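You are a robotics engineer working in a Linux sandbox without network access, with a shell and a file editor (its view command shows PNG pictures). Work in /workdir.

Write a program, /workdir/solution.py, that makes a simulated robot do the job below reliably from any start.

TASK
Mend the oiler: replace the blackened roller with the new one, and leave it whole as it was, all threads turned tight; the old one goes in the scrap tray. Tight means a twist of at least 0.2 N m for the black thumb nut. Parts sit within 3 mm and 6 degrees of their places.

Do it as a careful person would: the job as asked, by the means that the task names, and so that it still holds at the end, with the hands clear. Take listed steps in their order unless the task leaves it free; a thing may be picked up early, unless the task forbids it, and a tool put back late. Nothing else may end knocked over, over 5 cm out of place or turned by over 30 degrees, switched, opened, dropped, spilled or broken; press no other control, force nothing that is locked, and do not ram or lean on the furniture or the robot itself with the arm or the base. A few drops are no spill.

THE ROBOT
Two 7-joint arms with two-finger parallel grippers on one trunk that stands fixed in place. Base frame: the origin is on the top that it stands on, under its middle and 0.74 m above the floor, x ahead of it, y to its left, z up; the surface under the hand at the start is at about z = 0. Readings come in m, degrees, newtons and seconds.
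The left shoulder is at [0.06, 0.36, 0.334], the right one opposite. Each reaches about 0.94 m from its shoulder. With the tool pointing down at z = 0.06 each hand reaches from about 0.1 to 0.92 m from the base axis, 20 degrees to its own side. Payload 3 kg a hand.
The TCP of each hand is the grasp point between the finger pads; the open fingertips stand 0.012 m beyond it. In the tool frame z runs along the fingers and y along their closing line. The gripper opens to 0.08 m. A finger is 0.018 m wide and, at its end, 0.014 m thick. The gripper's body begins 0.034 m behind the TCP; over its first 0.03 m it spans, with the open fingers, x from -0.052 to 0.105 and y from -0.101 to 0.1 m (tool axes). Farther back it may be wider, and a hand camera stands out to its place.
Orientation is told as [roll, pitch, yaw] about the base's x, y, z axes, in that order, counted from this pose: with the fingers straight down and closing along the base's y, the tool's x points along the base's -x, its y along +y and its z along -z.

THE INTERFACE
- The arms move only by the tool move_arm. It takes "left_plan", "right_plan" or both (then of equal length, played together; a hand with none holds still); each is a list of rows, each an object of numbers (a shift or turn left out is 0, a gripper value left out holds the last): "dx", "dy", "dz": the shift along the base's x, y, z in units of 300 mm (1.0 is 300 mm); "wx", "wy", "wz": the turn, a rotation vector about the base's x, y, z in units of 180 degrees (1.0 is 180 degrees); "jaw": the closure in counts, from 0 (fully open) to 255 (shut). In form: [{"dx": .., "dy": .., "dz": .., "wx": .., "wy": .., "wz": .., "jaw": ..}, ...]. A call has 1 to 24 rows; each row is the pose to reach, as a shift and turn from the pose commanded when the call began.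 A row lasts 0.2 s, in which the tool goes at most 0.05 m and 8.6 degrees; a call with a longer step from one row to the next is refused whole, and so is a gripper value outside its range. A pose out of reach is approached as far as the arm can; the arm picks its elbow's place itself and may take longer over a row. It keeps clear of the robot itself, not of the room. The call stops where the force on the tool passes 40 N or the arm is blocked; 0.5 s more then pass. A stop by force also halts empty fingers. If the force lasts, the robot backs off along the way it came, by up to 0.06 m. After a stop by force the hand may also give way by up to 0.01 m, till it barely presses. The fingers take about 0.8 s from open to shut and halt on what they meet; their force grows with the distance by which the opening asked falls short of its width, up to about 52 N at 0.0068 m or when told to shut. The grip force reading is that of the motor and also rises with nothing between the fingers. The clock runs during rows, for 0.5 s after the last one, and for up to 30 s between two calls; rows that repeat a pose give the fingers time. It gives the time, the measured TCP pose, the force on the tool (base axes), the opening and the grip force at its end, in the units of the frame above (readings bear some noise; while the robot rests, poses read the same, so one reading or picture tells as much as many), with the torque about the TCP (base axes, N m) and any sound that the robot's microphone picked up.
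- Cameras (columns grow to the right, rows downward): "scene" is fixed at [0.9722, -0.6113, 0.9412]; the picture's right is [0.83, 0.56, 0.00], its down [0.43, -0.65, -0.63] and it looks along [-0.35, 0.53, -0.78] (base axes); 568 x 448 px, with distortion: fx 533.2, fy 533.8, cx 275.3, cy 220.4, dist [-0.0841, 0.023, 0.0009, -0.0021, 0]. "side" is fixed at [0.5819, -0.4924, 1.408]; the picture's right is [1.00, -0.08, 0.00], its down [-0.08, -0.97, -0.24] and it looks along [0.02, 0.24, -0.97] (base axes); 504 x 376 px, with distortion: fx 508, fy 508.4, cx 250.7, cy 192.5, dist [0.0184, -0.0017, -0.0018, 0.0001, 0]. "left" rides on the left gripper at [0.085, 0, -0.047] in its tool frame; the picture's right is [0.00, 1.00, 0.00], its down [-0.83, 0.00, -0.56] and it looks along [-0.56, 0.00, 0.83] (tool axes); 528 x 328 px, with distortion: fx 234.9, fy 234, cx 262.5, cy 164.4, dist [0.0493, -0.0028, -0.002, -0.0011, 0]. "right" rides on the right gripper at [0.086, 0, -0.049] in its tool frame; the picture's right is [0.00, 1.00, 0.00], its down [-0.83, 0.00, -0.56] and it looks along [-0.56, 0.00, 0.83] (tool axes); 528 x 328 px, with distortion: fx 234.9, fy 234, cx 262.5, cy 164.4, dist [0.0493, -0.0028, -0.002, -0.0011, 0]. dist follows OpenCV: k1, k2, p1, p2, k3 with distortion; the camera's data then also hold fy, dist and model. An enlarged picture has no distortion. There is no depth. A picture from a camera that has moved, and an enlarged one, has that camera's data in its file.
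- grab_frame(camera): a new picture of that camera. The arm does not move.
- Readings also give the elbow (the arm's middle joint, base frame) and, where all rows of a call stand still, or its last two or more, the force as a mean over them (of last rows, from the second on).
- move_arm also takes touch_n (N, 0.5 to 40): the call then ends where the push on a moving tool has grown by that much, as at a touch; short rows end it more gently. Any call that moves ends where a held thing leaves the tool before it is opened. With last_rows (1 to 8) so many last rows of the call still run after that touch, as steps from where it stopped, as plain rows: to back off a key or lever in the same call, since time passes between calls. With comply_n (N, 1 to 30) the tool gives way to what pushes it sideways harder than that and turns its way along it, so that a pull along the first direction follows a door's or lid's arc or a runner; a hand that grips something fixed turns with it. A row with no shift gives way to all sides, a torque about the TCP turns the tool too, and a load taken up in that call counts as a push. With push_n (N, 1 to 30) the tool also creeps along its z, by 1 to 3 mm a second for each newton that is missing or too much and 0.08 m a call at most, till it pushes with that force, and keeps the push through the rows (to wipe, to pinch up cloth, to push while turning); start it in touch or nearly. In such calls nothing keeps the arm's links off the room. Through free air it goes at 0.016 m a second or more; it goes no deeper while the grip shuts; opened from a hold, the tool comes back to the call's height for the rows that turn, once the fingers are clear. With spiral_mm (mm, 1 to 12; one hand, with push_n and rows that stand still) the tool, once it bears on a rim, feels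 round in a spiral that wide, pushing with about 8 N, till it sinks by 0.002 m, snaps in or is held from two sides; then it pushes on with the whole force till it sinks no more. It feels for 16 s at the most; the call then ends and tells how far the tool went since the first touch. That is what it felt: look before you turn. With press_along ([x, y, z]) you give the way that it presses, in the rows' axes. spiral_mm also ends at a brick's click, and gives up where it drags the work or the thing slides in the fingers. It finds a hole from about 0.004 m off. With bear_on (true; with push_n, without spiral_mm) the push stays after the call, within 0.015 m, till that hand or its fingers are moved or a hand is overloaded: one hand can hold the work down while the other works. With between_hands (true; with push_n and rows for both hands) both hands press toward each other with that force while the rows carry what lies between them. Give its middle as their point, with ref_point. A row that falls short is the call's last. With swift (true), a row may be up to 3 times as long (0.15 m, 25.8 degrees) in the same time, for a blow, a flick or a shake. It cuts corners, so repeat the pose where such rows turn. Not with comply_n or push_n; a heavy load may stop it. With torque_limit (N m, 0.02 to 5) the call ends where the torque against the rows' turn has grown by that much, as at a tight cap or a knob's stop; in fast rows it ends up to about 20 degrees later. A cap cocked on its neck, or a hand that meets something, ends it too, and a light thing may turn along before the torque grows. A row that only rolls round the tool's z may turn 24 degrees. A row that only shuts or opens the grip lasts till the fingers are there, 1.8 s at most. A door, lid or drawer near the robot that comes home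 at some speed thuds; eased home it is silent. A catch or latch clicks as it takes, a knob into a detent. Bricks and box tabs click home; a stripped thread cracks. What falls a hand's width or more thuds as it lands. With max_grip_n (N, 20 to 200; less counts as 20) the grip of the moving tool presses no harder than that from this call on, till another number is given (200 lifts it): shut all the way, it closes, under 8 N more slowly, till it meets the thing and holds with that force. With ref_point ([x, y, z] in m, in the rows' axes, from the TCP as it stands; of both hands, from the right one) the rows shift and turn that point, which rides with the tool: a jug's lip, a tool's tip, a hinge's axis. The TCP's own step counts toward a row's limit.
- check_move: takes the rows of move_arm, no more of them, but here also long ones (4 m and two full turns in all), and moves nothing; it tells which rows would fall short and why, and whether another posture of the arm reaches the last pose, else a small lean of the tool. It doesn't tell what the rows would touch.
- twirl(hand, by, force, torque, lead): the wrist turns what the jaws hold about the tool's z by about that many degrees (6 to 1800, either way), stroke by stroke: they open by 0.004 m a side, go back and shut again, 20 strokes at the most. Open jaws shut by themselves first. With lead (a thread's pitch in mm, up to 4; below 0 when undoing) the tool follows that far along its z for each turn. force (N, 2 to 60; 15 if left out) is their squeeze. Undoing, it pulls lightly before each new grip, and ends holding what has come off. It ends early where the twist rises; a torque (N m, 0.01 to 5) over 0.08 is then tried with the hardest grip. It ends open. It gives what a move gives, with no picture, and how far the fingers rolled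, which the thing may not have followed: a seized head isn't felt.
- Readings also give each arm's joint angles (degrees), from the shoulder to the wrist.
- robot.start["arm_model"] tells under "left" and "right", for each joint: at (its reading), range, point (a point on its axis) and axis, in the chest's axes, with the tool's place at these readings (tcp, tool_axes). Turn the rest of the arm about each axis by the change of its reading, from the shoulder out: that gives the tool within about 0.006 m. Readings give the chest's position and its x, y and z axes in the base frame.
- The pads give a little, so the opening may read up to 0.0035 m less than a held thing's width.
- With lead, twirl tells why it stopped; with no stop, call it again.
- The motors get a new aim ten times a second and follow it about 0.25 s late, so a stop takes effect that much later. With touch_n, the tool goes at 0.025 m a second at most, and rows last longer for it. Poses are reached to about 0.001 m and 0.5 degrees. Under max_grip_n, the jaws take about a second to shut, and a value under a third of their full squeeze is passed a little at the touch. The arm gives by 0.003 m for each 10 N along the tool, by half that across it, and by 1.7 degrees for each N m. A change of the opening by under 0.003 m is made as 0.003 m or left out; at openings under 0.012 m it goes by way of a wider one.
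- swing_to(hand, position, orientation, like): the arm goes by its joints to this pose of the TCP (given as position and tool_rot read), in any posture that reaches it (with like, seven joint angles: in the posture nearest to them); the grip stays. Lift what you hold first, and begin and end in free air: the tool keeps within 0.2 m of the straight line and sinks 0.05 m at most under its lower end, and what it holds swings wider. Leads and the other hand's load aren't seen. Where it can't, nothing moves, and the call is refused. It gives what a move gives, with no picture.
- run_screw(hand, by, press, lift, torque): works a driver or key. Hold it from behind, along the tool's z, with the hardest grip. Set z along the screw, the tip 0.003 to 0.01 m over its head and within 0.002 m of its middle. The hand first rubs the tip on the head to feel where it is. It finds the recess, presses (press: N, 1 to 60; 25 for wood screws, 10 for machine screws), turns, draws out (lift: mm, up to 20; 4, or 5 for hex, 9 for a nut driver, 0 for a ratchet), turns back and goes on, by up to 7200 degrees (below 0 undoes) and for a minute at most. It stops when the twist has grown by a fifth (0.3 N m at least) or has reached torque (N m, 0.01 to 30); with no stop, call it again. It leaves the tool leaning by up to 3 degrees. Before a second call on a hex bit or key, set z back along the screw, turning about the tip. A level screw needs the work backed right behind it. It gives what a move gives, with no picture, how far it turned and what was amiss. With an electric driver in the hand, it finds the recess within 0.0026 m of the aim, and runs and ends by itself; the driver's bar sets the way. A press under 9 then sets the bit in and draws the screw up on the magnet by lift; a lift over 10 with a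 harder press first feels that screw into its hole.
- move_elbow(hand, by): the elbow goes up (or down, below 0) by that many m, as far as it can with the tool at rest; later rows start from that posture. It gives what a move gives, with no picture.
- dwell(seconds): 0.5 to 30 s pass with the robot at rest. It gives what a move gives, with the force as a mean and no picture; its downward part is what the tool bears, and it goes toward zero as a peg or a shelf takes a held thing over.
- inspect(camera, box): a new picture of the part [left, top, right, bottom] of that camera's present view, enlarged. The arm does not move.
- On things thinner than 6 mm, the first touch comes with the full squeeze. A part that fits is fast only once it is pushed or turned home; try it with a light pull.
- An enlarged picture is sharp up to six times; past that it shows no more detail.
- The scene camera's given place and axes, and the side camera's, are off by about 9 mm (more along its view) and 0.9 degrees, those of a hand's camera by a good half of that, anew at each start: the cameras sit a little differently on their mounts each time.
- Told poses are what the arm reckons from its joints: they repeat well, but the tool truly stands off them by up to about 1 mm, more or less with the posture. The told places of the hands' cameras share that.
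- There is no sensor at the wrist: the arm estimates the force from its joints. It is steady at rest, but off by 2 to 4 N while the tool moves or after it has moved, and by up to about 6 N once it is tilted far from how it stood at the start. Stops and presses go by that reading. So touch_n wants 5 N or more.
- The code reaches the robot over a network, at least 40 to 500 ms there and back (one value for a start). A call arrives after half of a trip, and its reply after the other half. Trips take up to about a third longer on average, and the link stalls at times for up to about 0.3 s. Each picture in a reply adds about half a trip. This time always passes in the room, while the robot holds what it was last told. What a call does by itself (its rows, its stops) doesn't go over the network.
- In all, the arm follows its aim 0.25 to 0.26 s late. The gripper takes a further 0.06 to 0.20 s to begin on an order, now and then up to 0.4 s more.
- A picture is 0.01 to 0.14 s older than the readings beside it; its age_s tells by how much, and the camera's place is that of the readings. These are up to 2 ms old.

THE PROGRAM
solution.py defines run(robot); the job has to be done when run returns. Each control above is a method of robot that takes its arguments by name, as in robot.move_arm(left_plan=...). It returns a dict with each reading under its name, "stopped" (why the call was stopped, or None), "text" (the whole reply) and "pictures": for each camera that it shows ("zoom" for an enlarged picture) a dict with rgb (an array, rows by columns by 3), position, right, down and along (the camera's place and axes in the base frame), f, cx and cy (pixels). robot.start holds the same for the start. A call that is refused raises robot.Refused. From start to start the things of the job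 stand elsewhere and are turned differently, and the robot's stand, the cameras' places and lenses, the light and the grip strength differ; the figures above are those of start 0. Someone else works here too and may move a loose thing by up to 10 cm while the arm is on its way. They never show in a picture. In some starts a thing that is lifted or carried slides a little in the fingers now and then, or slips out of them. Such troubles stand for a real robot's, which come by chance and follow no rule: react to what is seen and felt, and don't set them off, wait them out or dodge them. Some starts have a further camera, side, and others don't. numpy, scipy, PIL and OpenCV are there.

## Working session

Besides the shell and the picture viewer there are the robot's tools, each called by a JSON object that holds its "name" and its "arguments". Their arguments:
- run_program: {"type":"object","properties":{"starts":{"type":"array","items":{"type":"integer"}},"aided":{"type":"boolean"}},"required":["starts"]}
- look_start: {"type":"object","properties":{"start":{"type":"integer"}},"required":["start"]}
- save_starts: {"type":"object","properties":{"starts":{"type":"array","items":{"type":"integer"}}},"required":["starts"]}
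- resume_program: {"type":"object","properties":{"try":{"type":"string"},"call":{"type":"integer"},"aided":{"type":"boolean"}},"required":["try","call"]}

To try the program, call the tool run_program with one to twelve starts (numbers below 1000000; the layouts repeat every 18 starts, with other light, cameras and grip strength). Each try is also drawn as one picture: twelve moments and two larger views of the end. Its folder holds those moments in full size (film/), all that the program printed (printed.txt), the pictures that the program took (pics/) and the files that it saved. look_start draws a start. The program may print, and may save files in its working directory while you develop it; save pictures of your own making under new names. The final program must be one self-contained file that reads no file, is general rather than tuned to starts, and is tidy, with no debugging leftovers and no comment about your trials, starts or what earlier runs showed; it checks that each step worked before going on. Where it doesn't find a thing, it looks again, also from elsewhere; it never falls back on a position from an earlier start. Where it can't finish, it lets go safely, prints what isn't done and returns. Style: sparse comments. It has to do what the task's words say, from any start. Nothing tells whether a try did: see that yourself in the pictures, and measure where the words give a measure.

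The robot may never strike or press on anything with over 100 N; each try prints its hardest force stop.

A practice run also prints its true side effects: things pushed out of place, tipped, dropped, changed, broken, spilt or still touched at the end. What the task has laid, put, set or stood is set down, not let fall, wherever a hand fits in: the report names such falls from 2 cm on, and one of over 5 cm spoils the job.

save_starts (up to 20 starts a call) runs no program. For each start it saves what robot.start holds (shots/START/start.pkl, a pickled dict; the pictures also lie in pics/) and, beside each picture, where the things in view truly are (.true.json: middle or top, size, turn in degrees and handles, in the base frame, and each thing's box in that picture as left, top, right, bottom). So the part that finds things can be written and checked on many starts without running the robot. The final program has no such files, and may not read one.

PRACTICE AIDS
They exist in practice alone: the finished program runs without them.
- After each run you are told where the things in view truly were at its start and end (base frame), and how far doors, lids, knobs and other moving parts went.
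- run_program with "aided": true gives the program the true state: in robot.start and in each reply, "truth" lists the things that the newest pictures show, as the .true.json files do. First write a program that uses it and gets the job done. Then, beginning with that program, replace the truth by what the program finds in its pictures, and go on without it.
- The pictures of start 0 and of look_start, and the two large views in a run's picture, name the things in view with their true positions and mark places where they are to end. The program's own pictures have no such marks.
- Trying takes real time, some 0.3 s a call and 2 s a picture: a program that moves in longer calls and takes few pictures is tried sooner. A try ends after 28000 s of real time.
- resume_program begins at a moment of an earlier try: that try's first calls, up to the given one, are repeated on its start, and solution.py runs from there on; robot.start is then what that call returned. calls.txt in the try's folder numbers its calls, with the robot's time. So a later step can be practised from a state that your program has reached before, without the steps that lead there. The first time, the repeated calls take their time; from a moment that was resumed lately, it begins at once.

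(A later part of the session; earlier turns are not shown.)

```bash
cd /workdir && ls && ls src dev && wc -l src/*.py solution.py && ls runs | tail -20
```

```text
__pycache__
build.sh
dev
final_v1.py
final_v2.py
final_v3.py
final_v4.py
lib0.py
pics
runs
shots
solution.py
src
src_v1
src_v10
src_v2
src_v3
src_v4
src_v5
src_v6
src_v7
src_v8
src_v9
start0
dev:
audit.py
cal.pkl
cases.py
collect_body.py
data.py
drops.py
ed.py
fk.py
hook.py
inject.py
inject2.py
inject3.py
inject4.py
lib0.py
mont.py
mp.py
r308.py
r334.py
r80.py
rs.py
show.py
st.py
sum.sh
t_all.py
t_bend.py
t_cal.py
t_col.py
t_cov.py
t_dims.py
t_dims2.py
t_ex.py
t_find.py
t_held.py
t_lay.py
t_loc.py
t_loop.py
t_map.py
t_map2.py
t_park.py
t_sh.py
t_sh2.py
t_six.py
t_soot.py
t_tight.py
t_twist.py
t_wood.py
t_wood2.py
t_wrist.py
t_x.py
v.py
vis.py
x_drops.py

src:
a_core.py
b_parts.py
c_view.py
d_table.py
e_arm.py
e_grips.py
f_job.py
   149 src/a_core.py
   121 src/b_parts.py
   258 src/c_view.py
    56 src/d_table.py
   194 src/e_arm.py
    64 src/e_grips.py
   695 src/f_job.py
  1537 solution.py
  3074 total
048_start339
048_start340
048_start341
048_start342
048_start343
048_start344
048_start345
048_start346
048_start347
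048_start348
048_start349
048_start350
049_start340
050_start340
051_start100
051_start109
051_start232
051_start340
051_start345
051_start80
```

```bash
cd /workdir && cat src/e_arm.py
```

```text
# ---------------------------------------------------------------- the arm

def hand_blocks(opening):
    """The hand as blocks that reach from x0 to x1, from y0 to y1 on either side, and upward from z0."""
    pad = opening / 2
    return ((-0.01, 0.01, pad, pad + 0.015, -0.012), (-0.01, 0.01, pad, pad + 0.022, 0.003),
            (-0.011, 0.011, pad, pad + 0.028, 0.016), (-0.021, 0.021, -1, 0.102, 0.034),
            (-0.031, 0.031, -1, 0.102, 0.045), (0.03, 0.053, -1, 0.017, 0.045),
            (-0.111, -0.075, -1, 0.013, 0.042), (-0.085, -0.03, -1, 0.006, 0.068), (-0.08, 0.08, -1, 0.08, 0.11))


def clearance(hand, opening, tops):
    """How far the hand at this pose stays from things of which the tops are given."""
    x, y, z = apply(inverse(hand), tops).T
    y = np.abs(y)
    return min(np.max([x0 - x, x - x1, y0 - y, y - y1, z0 - z], 0).min(initial=1)
               for x0, x1, y0, y1, z0 in hand_blocks(opening))


def underside(hand):
    """The height of the lowest point of the hand at this pose."""
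    along, across, up, height = hand[2]
    return height + min(min(x0 * along, x1 * along) - y1 * abs(across) + z0 * up
                        for x0, x1, _, y1, z0 in hand_blocks(0.036))


class Arm:
    def __init__(self, robot, side):
        self.robot, self.side, self.reading = robot, side, robot.start
        self.sign = 1 if side == 'left' else -1
        self.shoulder = np.array([0.06, 0.36 * self.sign, 0.334])
        self.neighbour = self.shoulder[:2] * (1, -1)
        self.load = None        # the width of what the fingers should be holding

    @property
    def pose(self):
        pose = frame(self.reading[self.side + '_position'])
        pose[:3, :3] = Rotation.from_euler('xyz', self.reading[self.side + '_tool_rot'], degrees=True).as_matrix()
        return pose

    @property
    def height(self):
        return self.pose[2, 3]

    @property
    def opening(self):
        return self.reading[self.side + '_opening']

    @property
    def force(self):
        return norm(self.reading[self.side + '_ft_force'])

    @property
    def torque(self):
        return self.reading[self.side + '_ft_torque'][2]

    @property
    def slipped(self):
        return self.load is not None and self.opening < self.load - 0.006

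    def bearing(self, place):
        return np.degrees(np.arctan2(place[1] - self.shoulder[1], place[0] - self.shoulder[0]))

    def twist(self, hand):
        """How far the last joint stands from the middle of its range, counter-clockwise from above."""
        return wrap(yaw_of(hand) - self.bearing(hand[:2, 3]) + 45 * self.sign)

    def twisted(self, place, twist):
        return frame(place, self.bearing(place) - 45 * self.sign + twist)

    def wrist(self, hand):
        up = hand[:3, 2]
        flange = hand[:3, 3] + 0.21 * up
        outward = flange - self.shoulder - ((flange - self.shoulder) @ up) * up
        return flange - 0.088 * outward / norm(outward)

    def slack(self, hand):
        """By how much the pose lies within the arm's reach."""
        up, wrist = hand[:3, 2], self.wrist(hand) - self.shoulder
        span = norm(wrist)
        forearm = np.arccos(min((span ** 2 + 0.0475) / (0.786 * span), 1)) - np.arcsin(wrist[2] / span)
        bend = np.degrees(np.arctan2(up[2], -up[:2] @ wrist[:2] / norm(wrist[:2])) - forearm) - 12
        folded = 0.205 + 0.002 * tilt_of(hand)
        apart = norm(apply(hand, [(0, 0, 0), (0, 0, 0.21)])[:, :2] - self.neighbour, axis=1).min() - 0.24
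        return min(0.712 - span, span - folded, apart, (150 - abs(self.twist(hand))) / 1000, (bend + 30) / 1000)

    def play(self, rows, **options):
        try:
            self.reading = self.robot.move_arm(**{self.side + '_plan': rows}, **options)
        except self.robot.Refused as refusal:
            raise Mishap(refusal) from None
        if self.slipped:
            raise Mishap('the part slipped out of the fingers')
        if self.reading['stopped'] and not options:
            raise Mishap(self.reading['stopped'])

    @staticmethod
    def row(shift=(0, 0, 0), turn=(0, 0, 0)):
        return dict(zip(('dx', 'dy', 'dz', 'wx', 'wy', 'wz'), np.r_[np.divide(shift, 0.3), np.divide(turn, 180)].tolist()))

    @staticmethod
    def jaw(opening):
        return {'jaw': int(np.clip(round(255 * (1 - opening / 0.08)), 0, 255))}

    def path(self, goal, pace=0.035):
        """Poses along an arc round the shoulder, turning the way that the last joint allows."""
        start = self.pose
        ends = np.array([(self.bearing(p[:2, 3]), norm(p[:2, 3] - self.shoulder[:2]), p[2, 3]) for p in (start, goal)])
        sweep, outward, rise = ends[1] - ends[0]
        turn = self.twist(goal) - self.twist(start) + sweep
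        lean = Rotation.from_matrix((inverse(frame(yaw=turn) @ start) @ goal)[:3, :3]).as_rotvec()
        length = norm([np.radians(sweep) * ends[:, 1].max(), outward, rise])
        count = int(max(length / pace, (abs(turn) + np.degrees(norm(lean))) / 8.3)) + 1
        path = []
        for share in np.linspace(0, 1, count + 1):
            bearing, radius, height = ends[0] + share * (ends[1] - ends[0])
            pose = frame(yaw=share * turn) @ start @ motion(np.r_[0, 0, 0, share * lean])
            pose[:3, 3] = apply(frame(self.shoulder[:2], bearing), (radius, 0, height))
            path.append(pose)
        return path

    def go(self, goal, pace=0.035):
        path = self.path(goal, pace)
        for first in range(0, len(path) - 1, 20):
            origin, *poses = path[first:first + 21]
            rows = [self.row(p[:3, 3] - origin[:3, 3],
                             Rotation.from_matrix(p[:3, :3] @ origin[:3, :3].T).as_rotvec(degrees=True)) for p in poses]
            self.play(rows + rows[-1:])

    def raise_elbow(self):
        """Brings the elbow back up if it has wandered aside, which lets the forearm hang low."""
        plane = frame(self.shoulder, self.bearing(backed(self.pose, 0.21)[:2, 3]))
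        if abs(apply(inverse(plane), self.reading[self.side + '_elbow'])[1]) > 0.12:
            with suppress(self.robot.Refused):
                self.reading = self.robot.move_elbow(hand=self.side, by=0.3)

    def near(self, goal, within):
        return norm(self.pose[:3, 3] - goal[:3, 3]) < within

    def settle(self, goal):
        """Corrects the hand's pose; tells whether it came near the goal."""
        for slack in (1, 1.5, 2):
            error = inverse(self.pose) @ goal
            if norm(error[:2, 3]) < 0.0003 * slack and abs(yaw_of(error)) < 0.2 * slack and tilt_of(error) < 0.4 * slack:
                if abs(error[2, 3]) < 0.001:
                    break
            self.go(goal)
        return self.near(goal, 0.004)

    def rise(self, height=CARRY):
        if self.height < height - 0.005:
            self.go(at_height(self.pose, height), 0.02)

    def lower(self, height, beyond=0.0, up=(0, 0, 1)):
        """Goes down along a line, slowly at last; tells whether the hand got to that height before it met something."""
        way = -np.divide(up, up[2])
        for _ in range(4):
            before = self.height
            drop = before - height + beyond
            depths = np.r_[np.arange(0.005, drop - 0.006, 0.005), drop - np.array([0.006, 0.004, 0.002, 0.001, 0, 0])]
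            self.play([self.row(way * depth) for depth in depths[depths > 0][:24]] or [self.row()], touch_n=7)
            if self.height < height + 0.004 - beyond or self.height > before - 0.002 or self.force > 9:
                break
        return self.height < height + 0.004

    def feel_down(self):
        """Creeps on downward; tells whether the hand met something."""
        before = self.height
        self.play([self.row((0, 0, -depth)) for depth in np.linspace(0.001, 0.012, 12)], touch_n=7)
        return self.height > before - 0.009

    def feel_in(self):
        """Feels for the hole with what bears on its rim."""
        self.play([self.row()] * 3, push_n=8, spiral_mm=3)

    def grip(self, opening):
        self.play([self.jaw(opening)])

    def spin(self, opening, angle, rise=0.0, step=23.0):
        """Sets the fingers, then rolls the hand."""
        count = int(abs(angle) / step) + 1
        rows = [self.row((0, 0, rise * k / count), (0, 0, angle * k / count)) for k in range(1, count + 1)]
        self.play([self.jaw(opening)] + rows)

    def resistance(self, opening):
        """The torques that the hand meets in short clockwise turns, lowest first."""
        self.grip(opening)
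        torques = []
        for _ in range(10):
            self.play([self.row(turn=(0, 0, -3.5)), self.row(turn=(0, 0, -7))])
            torques.append(self.torque)
        return np.sort(torques)
```

```bash
cd /workdir && cat src/f_job.py
```

```text
# ---------------------------------------------------------------- what is known of the bench

class Bench:
    """The things of the job, where they are, and the looking that keeps this up to date."""

    def __init__(self, robot):
        self.robot = robot
        self.arms = {side: Arm(robot, side) for side in ('left', 'right')}
        self.arm = self.oiler = self.table = self.wood = None
        self.mount = np.eye(4)
        self.snags = []                        # poses of the hand that have been tried in vain
        self.held, self.hold = None, None      # the part in the hand, and its pose in the hand's frame
        self.tipped = False                    # the wick has been tipped where it lies
        self.old, self.new = roller('blackened roller', SOOT), roller('new roller', WHITE)
        self.upper, self.wick, self.bridge = roller('yellow roller', YELLOW), wick_bar(), bridge()
        self.nuts = [thumb_nut('first'), thumb_nut('second')]
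        self.tray = Part('scrap tray', RED, TRAY, (0.099, 0.054), 0.024)
        self.parts = [self.old, self.new, self.upper, self.wick, self.bridge, *self.nuts, self.tray]

    def things(self, *but):
        """The shapes and poses of what is known to stand about."""
        return [(FRAME, self.oiler)] + [(p.shape, p.pose) for p in self.parts if p.pose is not None and p not in but]

    def surfaces(self, but=None):
        """Points on what is known to stand about."""
        return np.vstack([apply(self.oiler, PLATE), *(wires(*thing) for thing in self.things(but))])

    def obstacles(self, centre, radius, known=None, but=None):
        """The tops of all that stands near a place; the oiler and the known part count by their shapes alone."""
        tops = self.table.tops()
        for shape, pose in [(BASE, self.oiler)] + ([(known.shape, known.pose)] if known else []):
            into = inverse(flattened(pose))
            outline, points = corners(shape, into @ pose)[:, :2], apply(into, tops)[:, :2]
            tops = tops[((points < outline.min(0) - 0.017) | (points > outline.max(0) + 0.017)).any(1)]
        tops = np.vstack([tops, self.surfaces(but)])
        return tops[norm(tops[:, :2] - centre[:2], axis=1) < radius]

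    def travel(self, goal, height=CARRY):
        """Brings the hand over a goal, high enough for it and its load, and higher past anything tall."""
        arm = self.arm
        load = corners(self.held.shape, self.hold) if self.held else np.zeros((1, 3))
        hang = max(pose[2, 3] - min(underside(pose), apply(pose, load)[:, 2].min()) for pose in arm.path(goal))
        top = max(corners(*thing)[:, 2].max() for thing in self.things())
        goal = at_height(goal, max(height, top + hang + 0.008))
        arm.rise(goal[2, 3])
        gaps = self.table.distance_to_tall([pose[:3, 3] for pose in arm.path(goal)])
        if gaps.min() < min(0.14, gaps[0], gaps[-1]) - 0.01 and goal[2, 3] < HIGH:
            arm.rise(HIGH)
            arm.go(at_height(goal, HIGH))
        arm.go(goal)
        arm.raise_elbow()

    def look(self):
        arm = self.arm
        view = View(self.robot.grab_frame(camera=arm.side)['pictures'][arm.side], self.mount, self.wood)
        return view.without(fingers(arm.opening), arm.pose)

    def circle(self, centre, height):
        """Four views of a place, from all round."""
        arm, views = self.arm, []
        outward = centre - arm.shoulder[:2]
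        place = arm.shoulder[:2] + outward * np.clip(norm(outward), 0.36, 0.72) / norm(outward)
        if self.table.distance_to_tall([place])[0] < 0.13:
            height = max(height, 0.3)
        for twist in sorted((-135, -45, 45, 135), reverse=bool(arm.twist(arm.pose) > 0)):
            self.travel(arm.twisted(place, twist), height)
            views.append(self.look())
        return views

    def unknown(self, view, wanted=None):
        """The view without the things whose places are known, save the one that is wanted."""
        for shape, pose in self.things(wanted):
            view = view.without(shape, pose, 5)
        return view.without(self.held.shape, self.arm.pose @ self.hold, 21) if self.held else view

    def use_arm(self, side):
        if self.arm is not self.arms[side]:
            idle = self.arms['left' if side == 'right' else 'right']
            idle.rise(HIGH + 0.05)
            idle.go(frame((0.38, 0.5 * idle.sign, 0.45)))
            self.arm = self.arms[side]
            self.arm.grip(0.08)
        self.arm.rise(HIGH)

    def find_oiler(self):
        scan = [(x, y) for x in (0.6, 0.4) for y in (-0.15, 0.15, -0.4, 0.4)]
        for place in [*blue_places(self.robot.start['pictures'].values())][:3] + scan:
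            for _ in range(2):
                self.use_arm('left' if place[1] > 0 else 'right')
                self.arm.go(self.arm.twisted((*place, HIGH), -45))
                views = [self.look()]
                pose, support = best_of(
                    fit(views, WHOLE, at_height(guess, 0), spread_of((0.015, 0.015, 0.012), (0, 0, 6)))
                    for guess, _ in patches(views, STEEL, (0.07, 0.028), [0.1], place, 0.2, 3))
                if support < 0.55:
                    break
                place = pose[:2, 3]
                if place[1] * self.arm.sign > -0.03:
                    return flattened(pose)
        raise Mishap('the oiler was not found')

    def survey(self):
        """Looks at the oiler from all round, which gives its pose and the true place of the hand's camera."""
        rough, views, guesses = self.find_oiler(), [], []
        for twist, ahead, aside, height in ((-135, 0.02, 0.05, HIGH), (-45, 0.02, -0.05, HIGH), (45, 0.02, 0.05, HIGH),
                                            (135, 0.02, -0.05, HIGH), (135, 0, 0.03, 0.21), (45, 0.02, -0.03, 0.21),
                                            (-45, 0, 0.03, 0.21), (-135, 0.02, -0.03, 0.21)):
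            self.arm.go(self.arm.twisted((*rough[:2, 3], height), twist) @ frame((-ahead, aside)))
            view = self.look()
            guess, support = fit([view], WHOLE, rough, spread_of((0.018, 0.018, 0.012), (0, 0, 3)), 5)
            if support > 0.55:
                views.append(view)
                guesses.append(guess)
        if len(views) < 4:
            raise Mishap('the oiler was not seen clearly')
        oiler, mount, support = calibrate(views, WHOLE, guesses)
        if support < 0.55:
            raise Mishap('the views of the oiler do not agree')
        self.oiler, self.mount, self.wood = oiler, mount, np.median([view.wood for view in views], 0)
        for view in views:
            view.balance(self.wood)
        places = [(0, 0, z) for z in (0.015, 0.015, 0.045, 0.075, POST_TOP)] + [(*stud, 0.1) for stud in STUDS]
        for part, place in zip(self.parts, places):
            part.seat = oiler @ frame(place)
            part.pose = None if part is self.new else part.seat
        self.table = Table(oiler[:2, 3])
        missing = [part for part in (self.tray, self.new) if not self.recognise(part, views[:4], oiler[:2, 3], 0.5)]
        for view in views[:4]:
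            self.table.update(self.unknown(view), overview=True)
        for part in missing:
            self.locate(part)
        return True

    def recognise(self, part, views, centre, radius):
        """Takes the best sighting of a part on the table as its pose, if it is good enough."""
        pose, quality = best_of(seen for view in views for seen in find(self.unknown(view, part), part, centre, radius))
        if quality < (0.56 if part is self.tray else 0.66):
            return False
        part.pose = flattened(pose)
        return True

    def confirm(self, part, view, enough):
        """Measures a part anew where it is thought to stand; false if it should be seen there but is not."""
        view = view.behind(self.things(part, self.tray))
        if view.sees(wires(part.shape, part.pose)).mean() < 0.4:
            return True
        spread = spread_of((0.004, 0.004, 0), (0, 0, 0 if part in self.nuts else 2))
        pose, support = fit([view], part.shape, part.pose, spread)
        if support > enough:
            part.pose = pose
        return support > enough

    def apart(self, part, views):
        """The views without the other things that have the part's colour."""
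        for other in self.parts:
            if other is not part and other.colour is part.colour and other.pose is not None:
                points = corners(other.shape)
                hull = box(*zip(points.min(0), points.max(0)))
                views = [view.without([hull], other.pose, 7) for view in views]
        return views

    def examine(self, part, centre, final=False):
        """Measures from close by how a part lies near a place, if it does; once more if it lies well off that place."""
        things = self.things(part, self.tray)
        views = [view.behind(things) for view in self.apart(part, self.circle(centre, 0.21))]
        guesses = [] if part.pose is None else [part.pose]
        for place, _ in patches(views, part.colour, part.patch, np.arange(0.005, 0.135, 0.005), centre, 0.14, 2):
            guesses += likely_poses(views, part, place)
        pose, support = identify(views, part, guesses + [part.seat] * (part not in self.nuts), things)
        if support < part.proof:
            return False
        part.place(pose)
        for view in views:
            self.table.update(self.unknown(view))
        return final or norm(pose[:2, 3] - centre) < 0.07 or self.examine(part, pose[:2, 3], final=True)

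    def suspects(self, part, views, centre):
        """Places where a part's colour is seen, first those where the table used to be bare."""
        def spots(views, heights, count):
            found = patches(views, part.colour, part.patch, heights, centre, 0.35, count)
            return [place[:2, 3] for place, _ in found if place[0, 3] > 0.2]

        anything = KDTree(self.obstacles(centre, 0.6, but=part)[:, :2])
        lying = spots([self.unknown(view, part) for view in views], [part.middle], 80)
        fresh = [place for place in lying if anything.query(place)[0] > 0.012]
        return fresh[:2] + spots(self.apart(part, views), np.arange(0.01, 0.135, 0.01), 12)

    def locate(self, part):
        """Looks for a part however it lies: where it was last, then from high up all round."""
        centres = [self.oiler[:2, 3] + (x, y * self.arm.sign) for x, y in ((0, 0), (0.15, 0.25), (-0.2, 0.25), (-0.2, -0.2))]
        examined = []
        if part.pose is not None:
            if part is not self.tray and self.examine(part, part.pose[:2, 3]):
                return
            centres.insert(0, part.pose[:2, 3])
        for centre in centres:
            views = self.circle(centre, HIGH)
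            if part is self.tray:
                if self.recognise(part, views, centre, 0.4):
                    return
                continue
            places = (place for place in self.suspects(part, views, centre)
                      if all(norm(place - other) > 0.04 for other in examined))
            for place in islice(places, 4):
                if self.examine(part, place):
                    return
                examined.append(place)
        raise Failure(f'the {part.name} was not found')

    def check_hold(self):
        """Measures how the held part sits in the fingers."""
        part, hand, views = self.held, self.arm.pose, [self.look()]
        shape = [Solid(apply(self.hold, solid.corners)) for solid in part.shape]
        turn = (1, 5, 8) if part is self.bridge else 0 if part in self.nuts and tilt_of(self.hold) < 3 else (0, 6, 1)
        for pitches, enough in (([0], 0.5), (range(-50, 51, 10), 0.6)):
            pose, support = best_of(fit(views, shape, hand @ turned(pitch=pitch), spread_of((0.007, 0.001, 0.007), turn), 5)
                                    for pitch in pitches)
            if support > enough:
                self.hold = inverse(hand) @ pose @ self.hold
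                return


# ---------------------------------------------------------------- where to grip and where to lay things

class Planner(Bench):
    def margin(self, hand, opening, tops):
        """The room that hand and wrist have at a pose, or how well that pose and the way to it are in reach, if less."""
        above = backed(hand, 0.06)
        slack = min(self.arm.slack(hand), self.arm.slack(at_height(above, max(above[2, 3], CARRY))) + 0.005)
        wrist = norm(apply(self.oiler, PEAKS) - self.arm.wrist(hand), axis=1).min() - 0.075 - 0.002 * tilt_of(hand)
        return min(slack, wrist, clearance(hand, opening, tops)) if slack > 0 else slack - 0.02

    def snag_cost(self, hand):
        marks = ((0, 0.03, 0), (0, -0.03, 0), (0, 0, 0.05))
        return sum(0.03 * np.exp(-(norm(apply(hand, marks) - apply(snag, marks), axis=1).mean() / 0.025) ** 2)
                   for snag in self.snags)

    def best_goal(self, part, hold, goals, tops):
        """The hand's pose that brings a part held like this to one of the goals with most room, and that room."""
        hands = [goal @ inverse(hold) for goal in goals]
        steepest = STEEPEST if part is self.old else 6
        margins = [self.margin(hand, part.opening, tops) if tilt_of(hand) < steepest else -0.05 for hand in hands]
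        best = np.argmax([min(margin, 0.006) - 1e-5 * k for k, margin in enumerate(margins)])
        return hands[best], margins[best]

    def goals(self, part):
        """Where a part may end, best first, and what stands round there."""
        if part is self.old:
            goals = [self.tray.pose @ frame((x, 0, TRAY_FLOOR), yaw) for x in (0, -0.01, 0.01) for yaw in (0, 180)]
            return goals, self.obstacles(self.tray.pose[:2, 3], 0.2, self.tray)
        goals = [part.seat @ frame(yaw=yaw) for yaw in ((0, 180) if part is self.new else (0,))]
        return goals, wires(FRAME, self.oiler)

    def aim(self, part):
        """The hand's pose that brings the held part to its goal, or None if that takes another grip."""
        if part in self.nuts:
            hand = self.arm.twisted(part.seat[:3, 3], 135) @ frame(-self.hold[:3, 3])
            return lifted(hand, THREAD) if tilt_of(self.hold) < 3 else None
        hand, margin = self.best_goal(part, self.hold, *self.goals(part))
        return hand if margin > 0.001 else None

    def plan_grasp(self, part, for_good):
        tops = self.obstacles(part.pose[:2, 3], 0.17, part)
        goals = self.goals(part) if for_good and part not in self.nuts else None
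        best, best_merit = None, -np.inf
        for grasp, cost in grasps(part):
            if best_merit > 0.06 - cost:
                break
            hand = part.pose @ grasp
            here = self.margin(hand, part.opening, tops)
            there = self.best_goal(part, inverse(grasp), *goals)[1] if goals and here > -0.01 else 0.006 * (not goals)
            merit = 10 * min(here, 0.003) + np.clip(here, 0, 0.006) + 0.018 * (there > 0.002) + np.clip(there, -0.02, 0.006)
< truncated lines 275-350 >
...t(-merit) if merit[k] > merit[0] + 0.003 and contacts[k] <= contacts[0]]

    def plan_shove(self, part):
        """The pose from which the shut fingers best push a part into the open, and the shift; None if there is none."""
        middle, own = apply(part.pose, (0, 0, part.middle)), wires(part.shape, part.pose)
        anything, firm = self.obstacles(middle, 0.3, part, part), self.firm_obstacles(part)

        def start_of(style, shift):
            aside, height, lean, yaw = style
            way = frame((*middle[:2], own[:, 2].min()), np.degrees(np.arctan2(shift[1], shift[0])))
            backs = apply(inverse(way), own)[:, 0].min() - np.arange(0.014, 0.3, 0.005)
            hands = (backed(way @ frame((back, aside, height), yaw) @ turned(pitch=lean), 0.012) for back in backs)
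            return next(hand for hand in hands if clearance(hand, 0, own) > 0.004)

        def cost(style, shift):
            start = start_of(style, shift)
            hands = [frame(share * shift) @ start for share in np.linspace(0, 1, 6)]
            room = min(0.004, underside(start), *(self.margin(hand, 0, firm) for hand in hands))
            spare = min(0.004, *(clearance(hand, 0, anything) for hand in hands[::2])) if room > -0.006 else -0.02
            return self.snag_cost(start) - room - 0.2 * spare + 0.05 * abs(style[0]) + abs(style[2]) / 1e5

        best, least = None, 0.007
        for shift in self.shifts(part, anything):
            found = differential_evolution(cost, ((-0.012, 0.012), (0.004, 0.01), (-32, 45), (-45, 360)), (shift,),
                                           strategy='rand1bin', popsize=8, maxiter=25, seed=0, polish=False)
            if found.fun < least - 0.001:
                best, least = (start_of(found.x, shift), shift), found.fun
            if least < -0.003:
                break
        return best

    def plan_tipping(self, part):
        """The pose from which to roll a part off its side; None unless it lies so, untried and with room."""
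        for hand in [] if self.tipped else tipping(part):
            stroke = [frame(-length * part.pose[:2, 2]) @ hand for length in (0, 0.021, 0.042)]
            if min(self.margin(pose, 0, self.firm_obstacles(part)) for pose in stroke) > 0.003:
                return hand
        return None


# ---------------------------------------------------------------- the job

class Job(Planner):
    @contextmanager
    def trying(self, hand):
        """Remembers a pose as a snag if the way to it goes wrong."""
        try:
            yield
        except Mishap:
            self.snags.append(hand)
            raise

    def approach(self, part, for_good):
        """Brings the hand over a part, looking at it on the way; gives the grasp."""
        grasp = self.plan_grasp(part, for_good)
        if part.on_table:
            self.travel(backed(part.pose @ grasp, 0.06))
            view = self.look()
            if self.confirm(part, view, 0.6):
                self.table.update(self.unknown(view))
            else:
                self.locate(part)
            grasp = self.plan_grasp(part, for_good)
        return grasp

    def hover(self, hand, opening, part):
        """Brings the fingers close over a pose at a part, but clear of all; gives the gap."""
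        tops = self.obstacles(hand[:2, 3], 0.17, part)
        gap = next((gap for gap in np.arange(0.04, 0.14, 0.01) if clearance(backed(hand, gap), opening, tops) > 0.015), 0.14)
        self.travel(backed(hand, gap))
        self.arm.grip(opening)
        with self.trying(hand):
            self.arm.go(backed(hand, gap))
        self.arm.raise_elbow()
        return gap

    def descend(self, hand, gap):
        arm = self.arm
        with self.trying(hand):
            if not (arm.settle(backed(hand, gap)) and arm.lower(hand[2, 3], up=hand[:3, 2])):
                arm.go(backed(hand, gap))
                raise Mishap('the fingers did not get all the way down')

    def shove(self, part, hand, shift):
        arm = self.arm
        gap = self.hover(hand, 0, part)
        self.descend(hand, gap)
        self.snags.append(hand)
        arm.play([arm.row(shift * share) for share in np.linspace(0.05, 1, 20)], touch_n=12)
        part.pose = frame(arm.pose[:2, 3] - hand[:2, 3]) @ part.pose
        arm.go(backed(frame(-0.008 * shift / norm(shift)) @ arm.pose, 0.003))
        arm.go(backed(arm.pose, gap))

    def tip_over(self, part, hand):
        """Brings the fingertips against the wick and sweeps them up in an arc, as a level push would only slide it."""
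        self.tipped = True
        self.descend(hand, self.hover(hand, 0, part))
        slopes = np.radians(np.r_[[0] * 5, np.linspace(65, 0, 11), [0] * 3])
        steps = 0.002 * np.c_[np.outer(np.cos(slopes), -part.pose[:2, 2]), np.sin(slopes)]
        self.arm.play([self.arm.row(shift) for shift in steps.cumsum(0)], touch_n=12)

    def take(self, part, for_good):
        arm = self.arm
        grasp = self.approach(part, for_good)
        if (hand := self.plan_tipping(part)) is not None:
            self.tip_over(part, hand)
            raise Mishap(f'the {part.name} first had to be rolled off its side')
        low = corners(part.shape, part.pose)[:, 2].min() < 0.012
        if low and self.cramped(part, part.pose @ grasp) and (push := self.plan_shove(part)):
            self.shove(part, *push)
            raise Mishap(f'the {part.name} first had to be pushed into the open')
        gap = self.hover(part.pose @ grasp, part.opening, part)
        if part.on_table and not self.confirm(part, self.look(), 0.45):
            raise Mishap(f'the {part.name} is no longer seen in its place')
        self.descend(part.pose @ grasp, gap)
        arm.grip(0)
        if not part.width - (0.004 if tilt_of(grasp) < STEEPEST else 0.014) < arm.opening < part.width + 0.003:
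            self.snags.append(part.pose @ grasp)
            raise Mishap(f'the fingers missed the {part.name}')
        hand, hold = arm.pose, inverse(arm.pose) @ part.pose
        self.lift(part, frame((0, -apply(hold, (0, 0, part.middle))[1])) @ hold)
        if for_good and self.aim(part) is None:
            self.snags.append(hand)

    def unscrew(self, nut):
        arm = self.arm
        hand = lifted(arm.twisted(nut.seat[:3, 3], -135), nut.grasp)
        self.reach_round(hand)
        for stroke in range(14):
            arm.spin(0, 270, LEAD)
            if abs(arm.opening - nut.width) > 0.003:
                raise Mishap(f'the fingers missed the {nut.name}')
            if stroke >= 7:
                before = arm.height
                arm.play([arm.row((0, 0, 0.003))] * 2)
                if arm.height > before + 0.0015:
                    return self.lift(nut, frame((0, 0, -nut.grasp)))
                arm.play([arm.row((0, 0, -0.003))])
            arm.spin(LOOSE, -270)
        raise Failure(f'the {nut.name} does not come off')

    def reach_round(self, hand):
        """Brings the open fingers down round a nut on its stud."""
        self.travel(hand)
        self.arm.grip(LOOSE + 0.002)
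        self.arm.settle(lifted(hand, 0.03))
        if not self.arm.lower(hand[2, 3]):
            raise Mishap('the hand met something on its way to the stud')

    def lift(self, part, hold):
        self.held, self.hold, self.tipped, part.pose = part, hold, False, None
        self.arm.load = self.arm.opening
        self.arm.rise()

    def pick(self, part, for_good):
        if part in self.nuts and part.seated:
            self.unscrew(part)
        elif self.held is not part:
            self.take(part, for_good)

    def let_go(self):
        arm, part = self.arm, self.held
        part.pose, self.held, arm.load = arm.pose @ self.hold, None, None
        arm.grip(part.width + 0.009)
        arm.rise()

    def set_down(self, hand):
        arm, over = self.arm, lifted(hand, 0.045)
        with self.trying(hand):
            arm.go(over)
            arm.raise_elbow()
            if arm.near(over, 0.008):
                arm.lower(hand[2, 3], 0.002)
            if arm.height < hand[2, 3] - 0.001 and not arm.feel_down():
                self.table.block(hand[:2, 3])
                raise Mishap(f'nothing bears the {self.held.name} there')
            if not arm.near(hand, 0.011):
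                raise Mishap(f'the {self.held.name} could not be set down there')
        self.let_go()

    def park(self, part):
        hand = self.free_spot(part)
        self.travel(hand)
        self.check_hold()
        self.set_down(flattened(hand) @ laying(part, self.hold)[0])
        if tilt_of(part.pose) < 4:
            part.pose = flattened(part.pose)
        else:
            part.lost = True

    def scrap(self, part):
        arm, tray = self.arm, self.tray
        stands = [arm.twisted((*tray.pose[:2, 3], 0.22), twist) @ frame((-0.02, aside))
                  for twist in range(-135, 136, 15) for aside in (-0.15, 0.15)]
        tops = self.obstacles(tray.pose[:2, 3], 0.4)
        self.travel(max(stands, key=lambda stand: min(self.margin(stand, part.opening, tops), 0.04)
                        - 0.1 * norm(stand[:2, 3] - self.oiler[:2, 3])), 0.22)
        if not self.recognise(tray, [self.look()], tray.pose[:2, 3], 0.25):
            self.locate(tray)
        if (hand := self.aim(part)) is not None:
            self.travel(hand)
            self.check_hold()
        if (hand := self.aim(part)) is not None:
            self.set_down(hand)
            pose, support = fit([self.look()], part.shape, part.pose, spread_of((0.008, 0.008, 0.002), (0, 0, 5)))
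            part.pose, part.lost = (pose, False) if support > 0.65 else (part.pose, True)

    def insert(self, part):
        """Lowers the held part into its slots or onto its studs."""
        arm, studs = self.arm, part is self.bridge or part in self.nuts
        entry = (STUD_TOP if studs else POST_TOP) + 0.008 - part.seat[2, 3] - THREAD * (part in self.nuts)
        hand = self.aim(part)
        self.travel(hand)
        arm.go(lifted(hand, entry))
        self.check_hold()
        if (hand := self.aim(part)) is None:
            return
        arm.settle(lifted(hand, entry))
        home = arm.lower(hand[2, 3], 0.002)
        if not home and studs:
            arm.feel_in()
            home = arm.lower(hand[2, 3], 0.002)
        if not home:
            raise Mishap(f'the {part.name} did not go in')
        self.let_go()
        part.pose = part.seat
        part.lost = self.seat_offset(part) is None

    def seat_offset(self, part):
        """How high over its seat a part is seen, or None if it is not seen there."""
        view = self.look() if part.seat[2, 3] >= POST_TOP else self.look().without(POSTS, self.oiler)
        spread = spread_of((0.001, 0.001, 0.008), 0) if part in self.nuts else spread_of(0.003, (0, 2, 2))
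        pose, support = fit([view], part.shape, part.seat, spread)
        return pose[2, 3] - part.seat[2, 3] if support > 0.52 else None

    def tighten(self, nut):
        """Runs a nut down its stud with a light grip, and turns on with a hard one until the fingers slip."""
        arm = self.arm
        over = lifted(arm.twisted(nut.seat[:3, 3], 135), nut.grasp)
        self.travel(over)
        offset = self.seat_offset(nut)
        if offset is None:
            nut.lost = True
            return False
        strokes = round(THREAD / LEAD) if offset > 0.0025 else 2
        self.reach_round(lifted(over, strokes * LEAD))
        for _ in range(strokes):
            arm.spin(nut.width - 0.002, -270, -LEAD)
            arm.spin(LOOSE, 270)
        arm.spin(nut.width - 0.002, -270)
        arm.spin(LOOSE, 200)
        idle = arm.resistance(LOOSE).mean()
        twist = arm.resistance(0)[-3:].mean() - idle        # the fingers stick and slip; the nut takes the peaks
        arm.grip(LOOSE)
        arm.rise()
        offset = self.seat_offset(nut)
        return twist > TIGHT and (offset is None or offset < 0.0025)

    def take_off(self, part):
        if part.on_table:
            return True
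        self.pick(part, False)
        self.park(part)

    def throw_out(self, part):
        if part.pose is not None and (np.abs(apply(inverse(self.tray.pose) @ part.pose, [
                (x, 0, 0.015) for x in (-0.072, 0.072)])) < (0.097, 0.052, 0.027)).all():
            return True
        self.pick(part, True)
        (self.park if self.aim(part) is None else self.scrap)(part)

    def put_in(self, part):
        if part.seated:
            return True
        self.pick(part, True)
        (self.park if self.aim(part) is None else self.insert)(part)

    def fasten(self, nut):
        return self.put_in(nut) and self.tighten(nut)

    def recover(self, part):
        if self.held and self.arm.slipped:
            part.pose, self.held, self.arm.load = self.arm.pose @ self.hold, None, None
        if not self.held:
            part.lost = not (part in self.nuts and part.seated)
            self.arm.grip(part.opening)
        self.arm.rise()

    def persist(self, step, part):
        """Repeats a step until it finds its work done."""
        troubled = False
        for _ in range(24):
            try:
                if troubled:
                    self.recover(part)
                    troubled = False
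                if part.lost:
                    self.locate(part)
                if step(part):
                    return
            except Mishap as mishap:
                print(f'Trying again: {mishap}')
                troubled = True
        raise Failure(f'too many tries with the {part.name}')

    def steps(self):
        stack = [self.upper, self.wick, self.bridge]
        return ([('take off', self.take_off, part) for part in self.nuts + stack[::-1]]
                + [('scrap', self.throw_out, self.old)]
                + [('put in', self.put_in, part) for part in [self.new] + stack]
                + [('fasten', self.fasten, nut) for nut in self.nuts[::-1]])

    def prepare(self):
        for _ in range(3):
            try:
                return self.survey()
            except Mishap as mishap:
                print(f'Trying again: {mishap}')
        raise Failure('the oiler could not be measured')

    def withdraw(self):
        """Lays down what is still in the hand, and takes the hand away."""
        arm = self.arm
        if self.held:
            with suppress(Mishap, Failure):
                self.park(self.held)
        if self.held:
            with suppress(Mishap):
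                arm.lower(0.015)
        arm.load = None
        with suppress(Mishap):
            arm.grip(max(arm.opening, 0.042))
            arm.rise(0.3)


def run(robot):
    job = Job(robot)
    steps = job.steps()
    try:
        job.prepare()
        while steps:
            job.persist(*steps[0][1:])
            del steps[0]
    except Exception as failure:
        print(f'Stopped, as {failure}. Not done:', ', '.join(f'{verb} the {part.name}' for verb, _, part in steps))
    job.withdraw()
```

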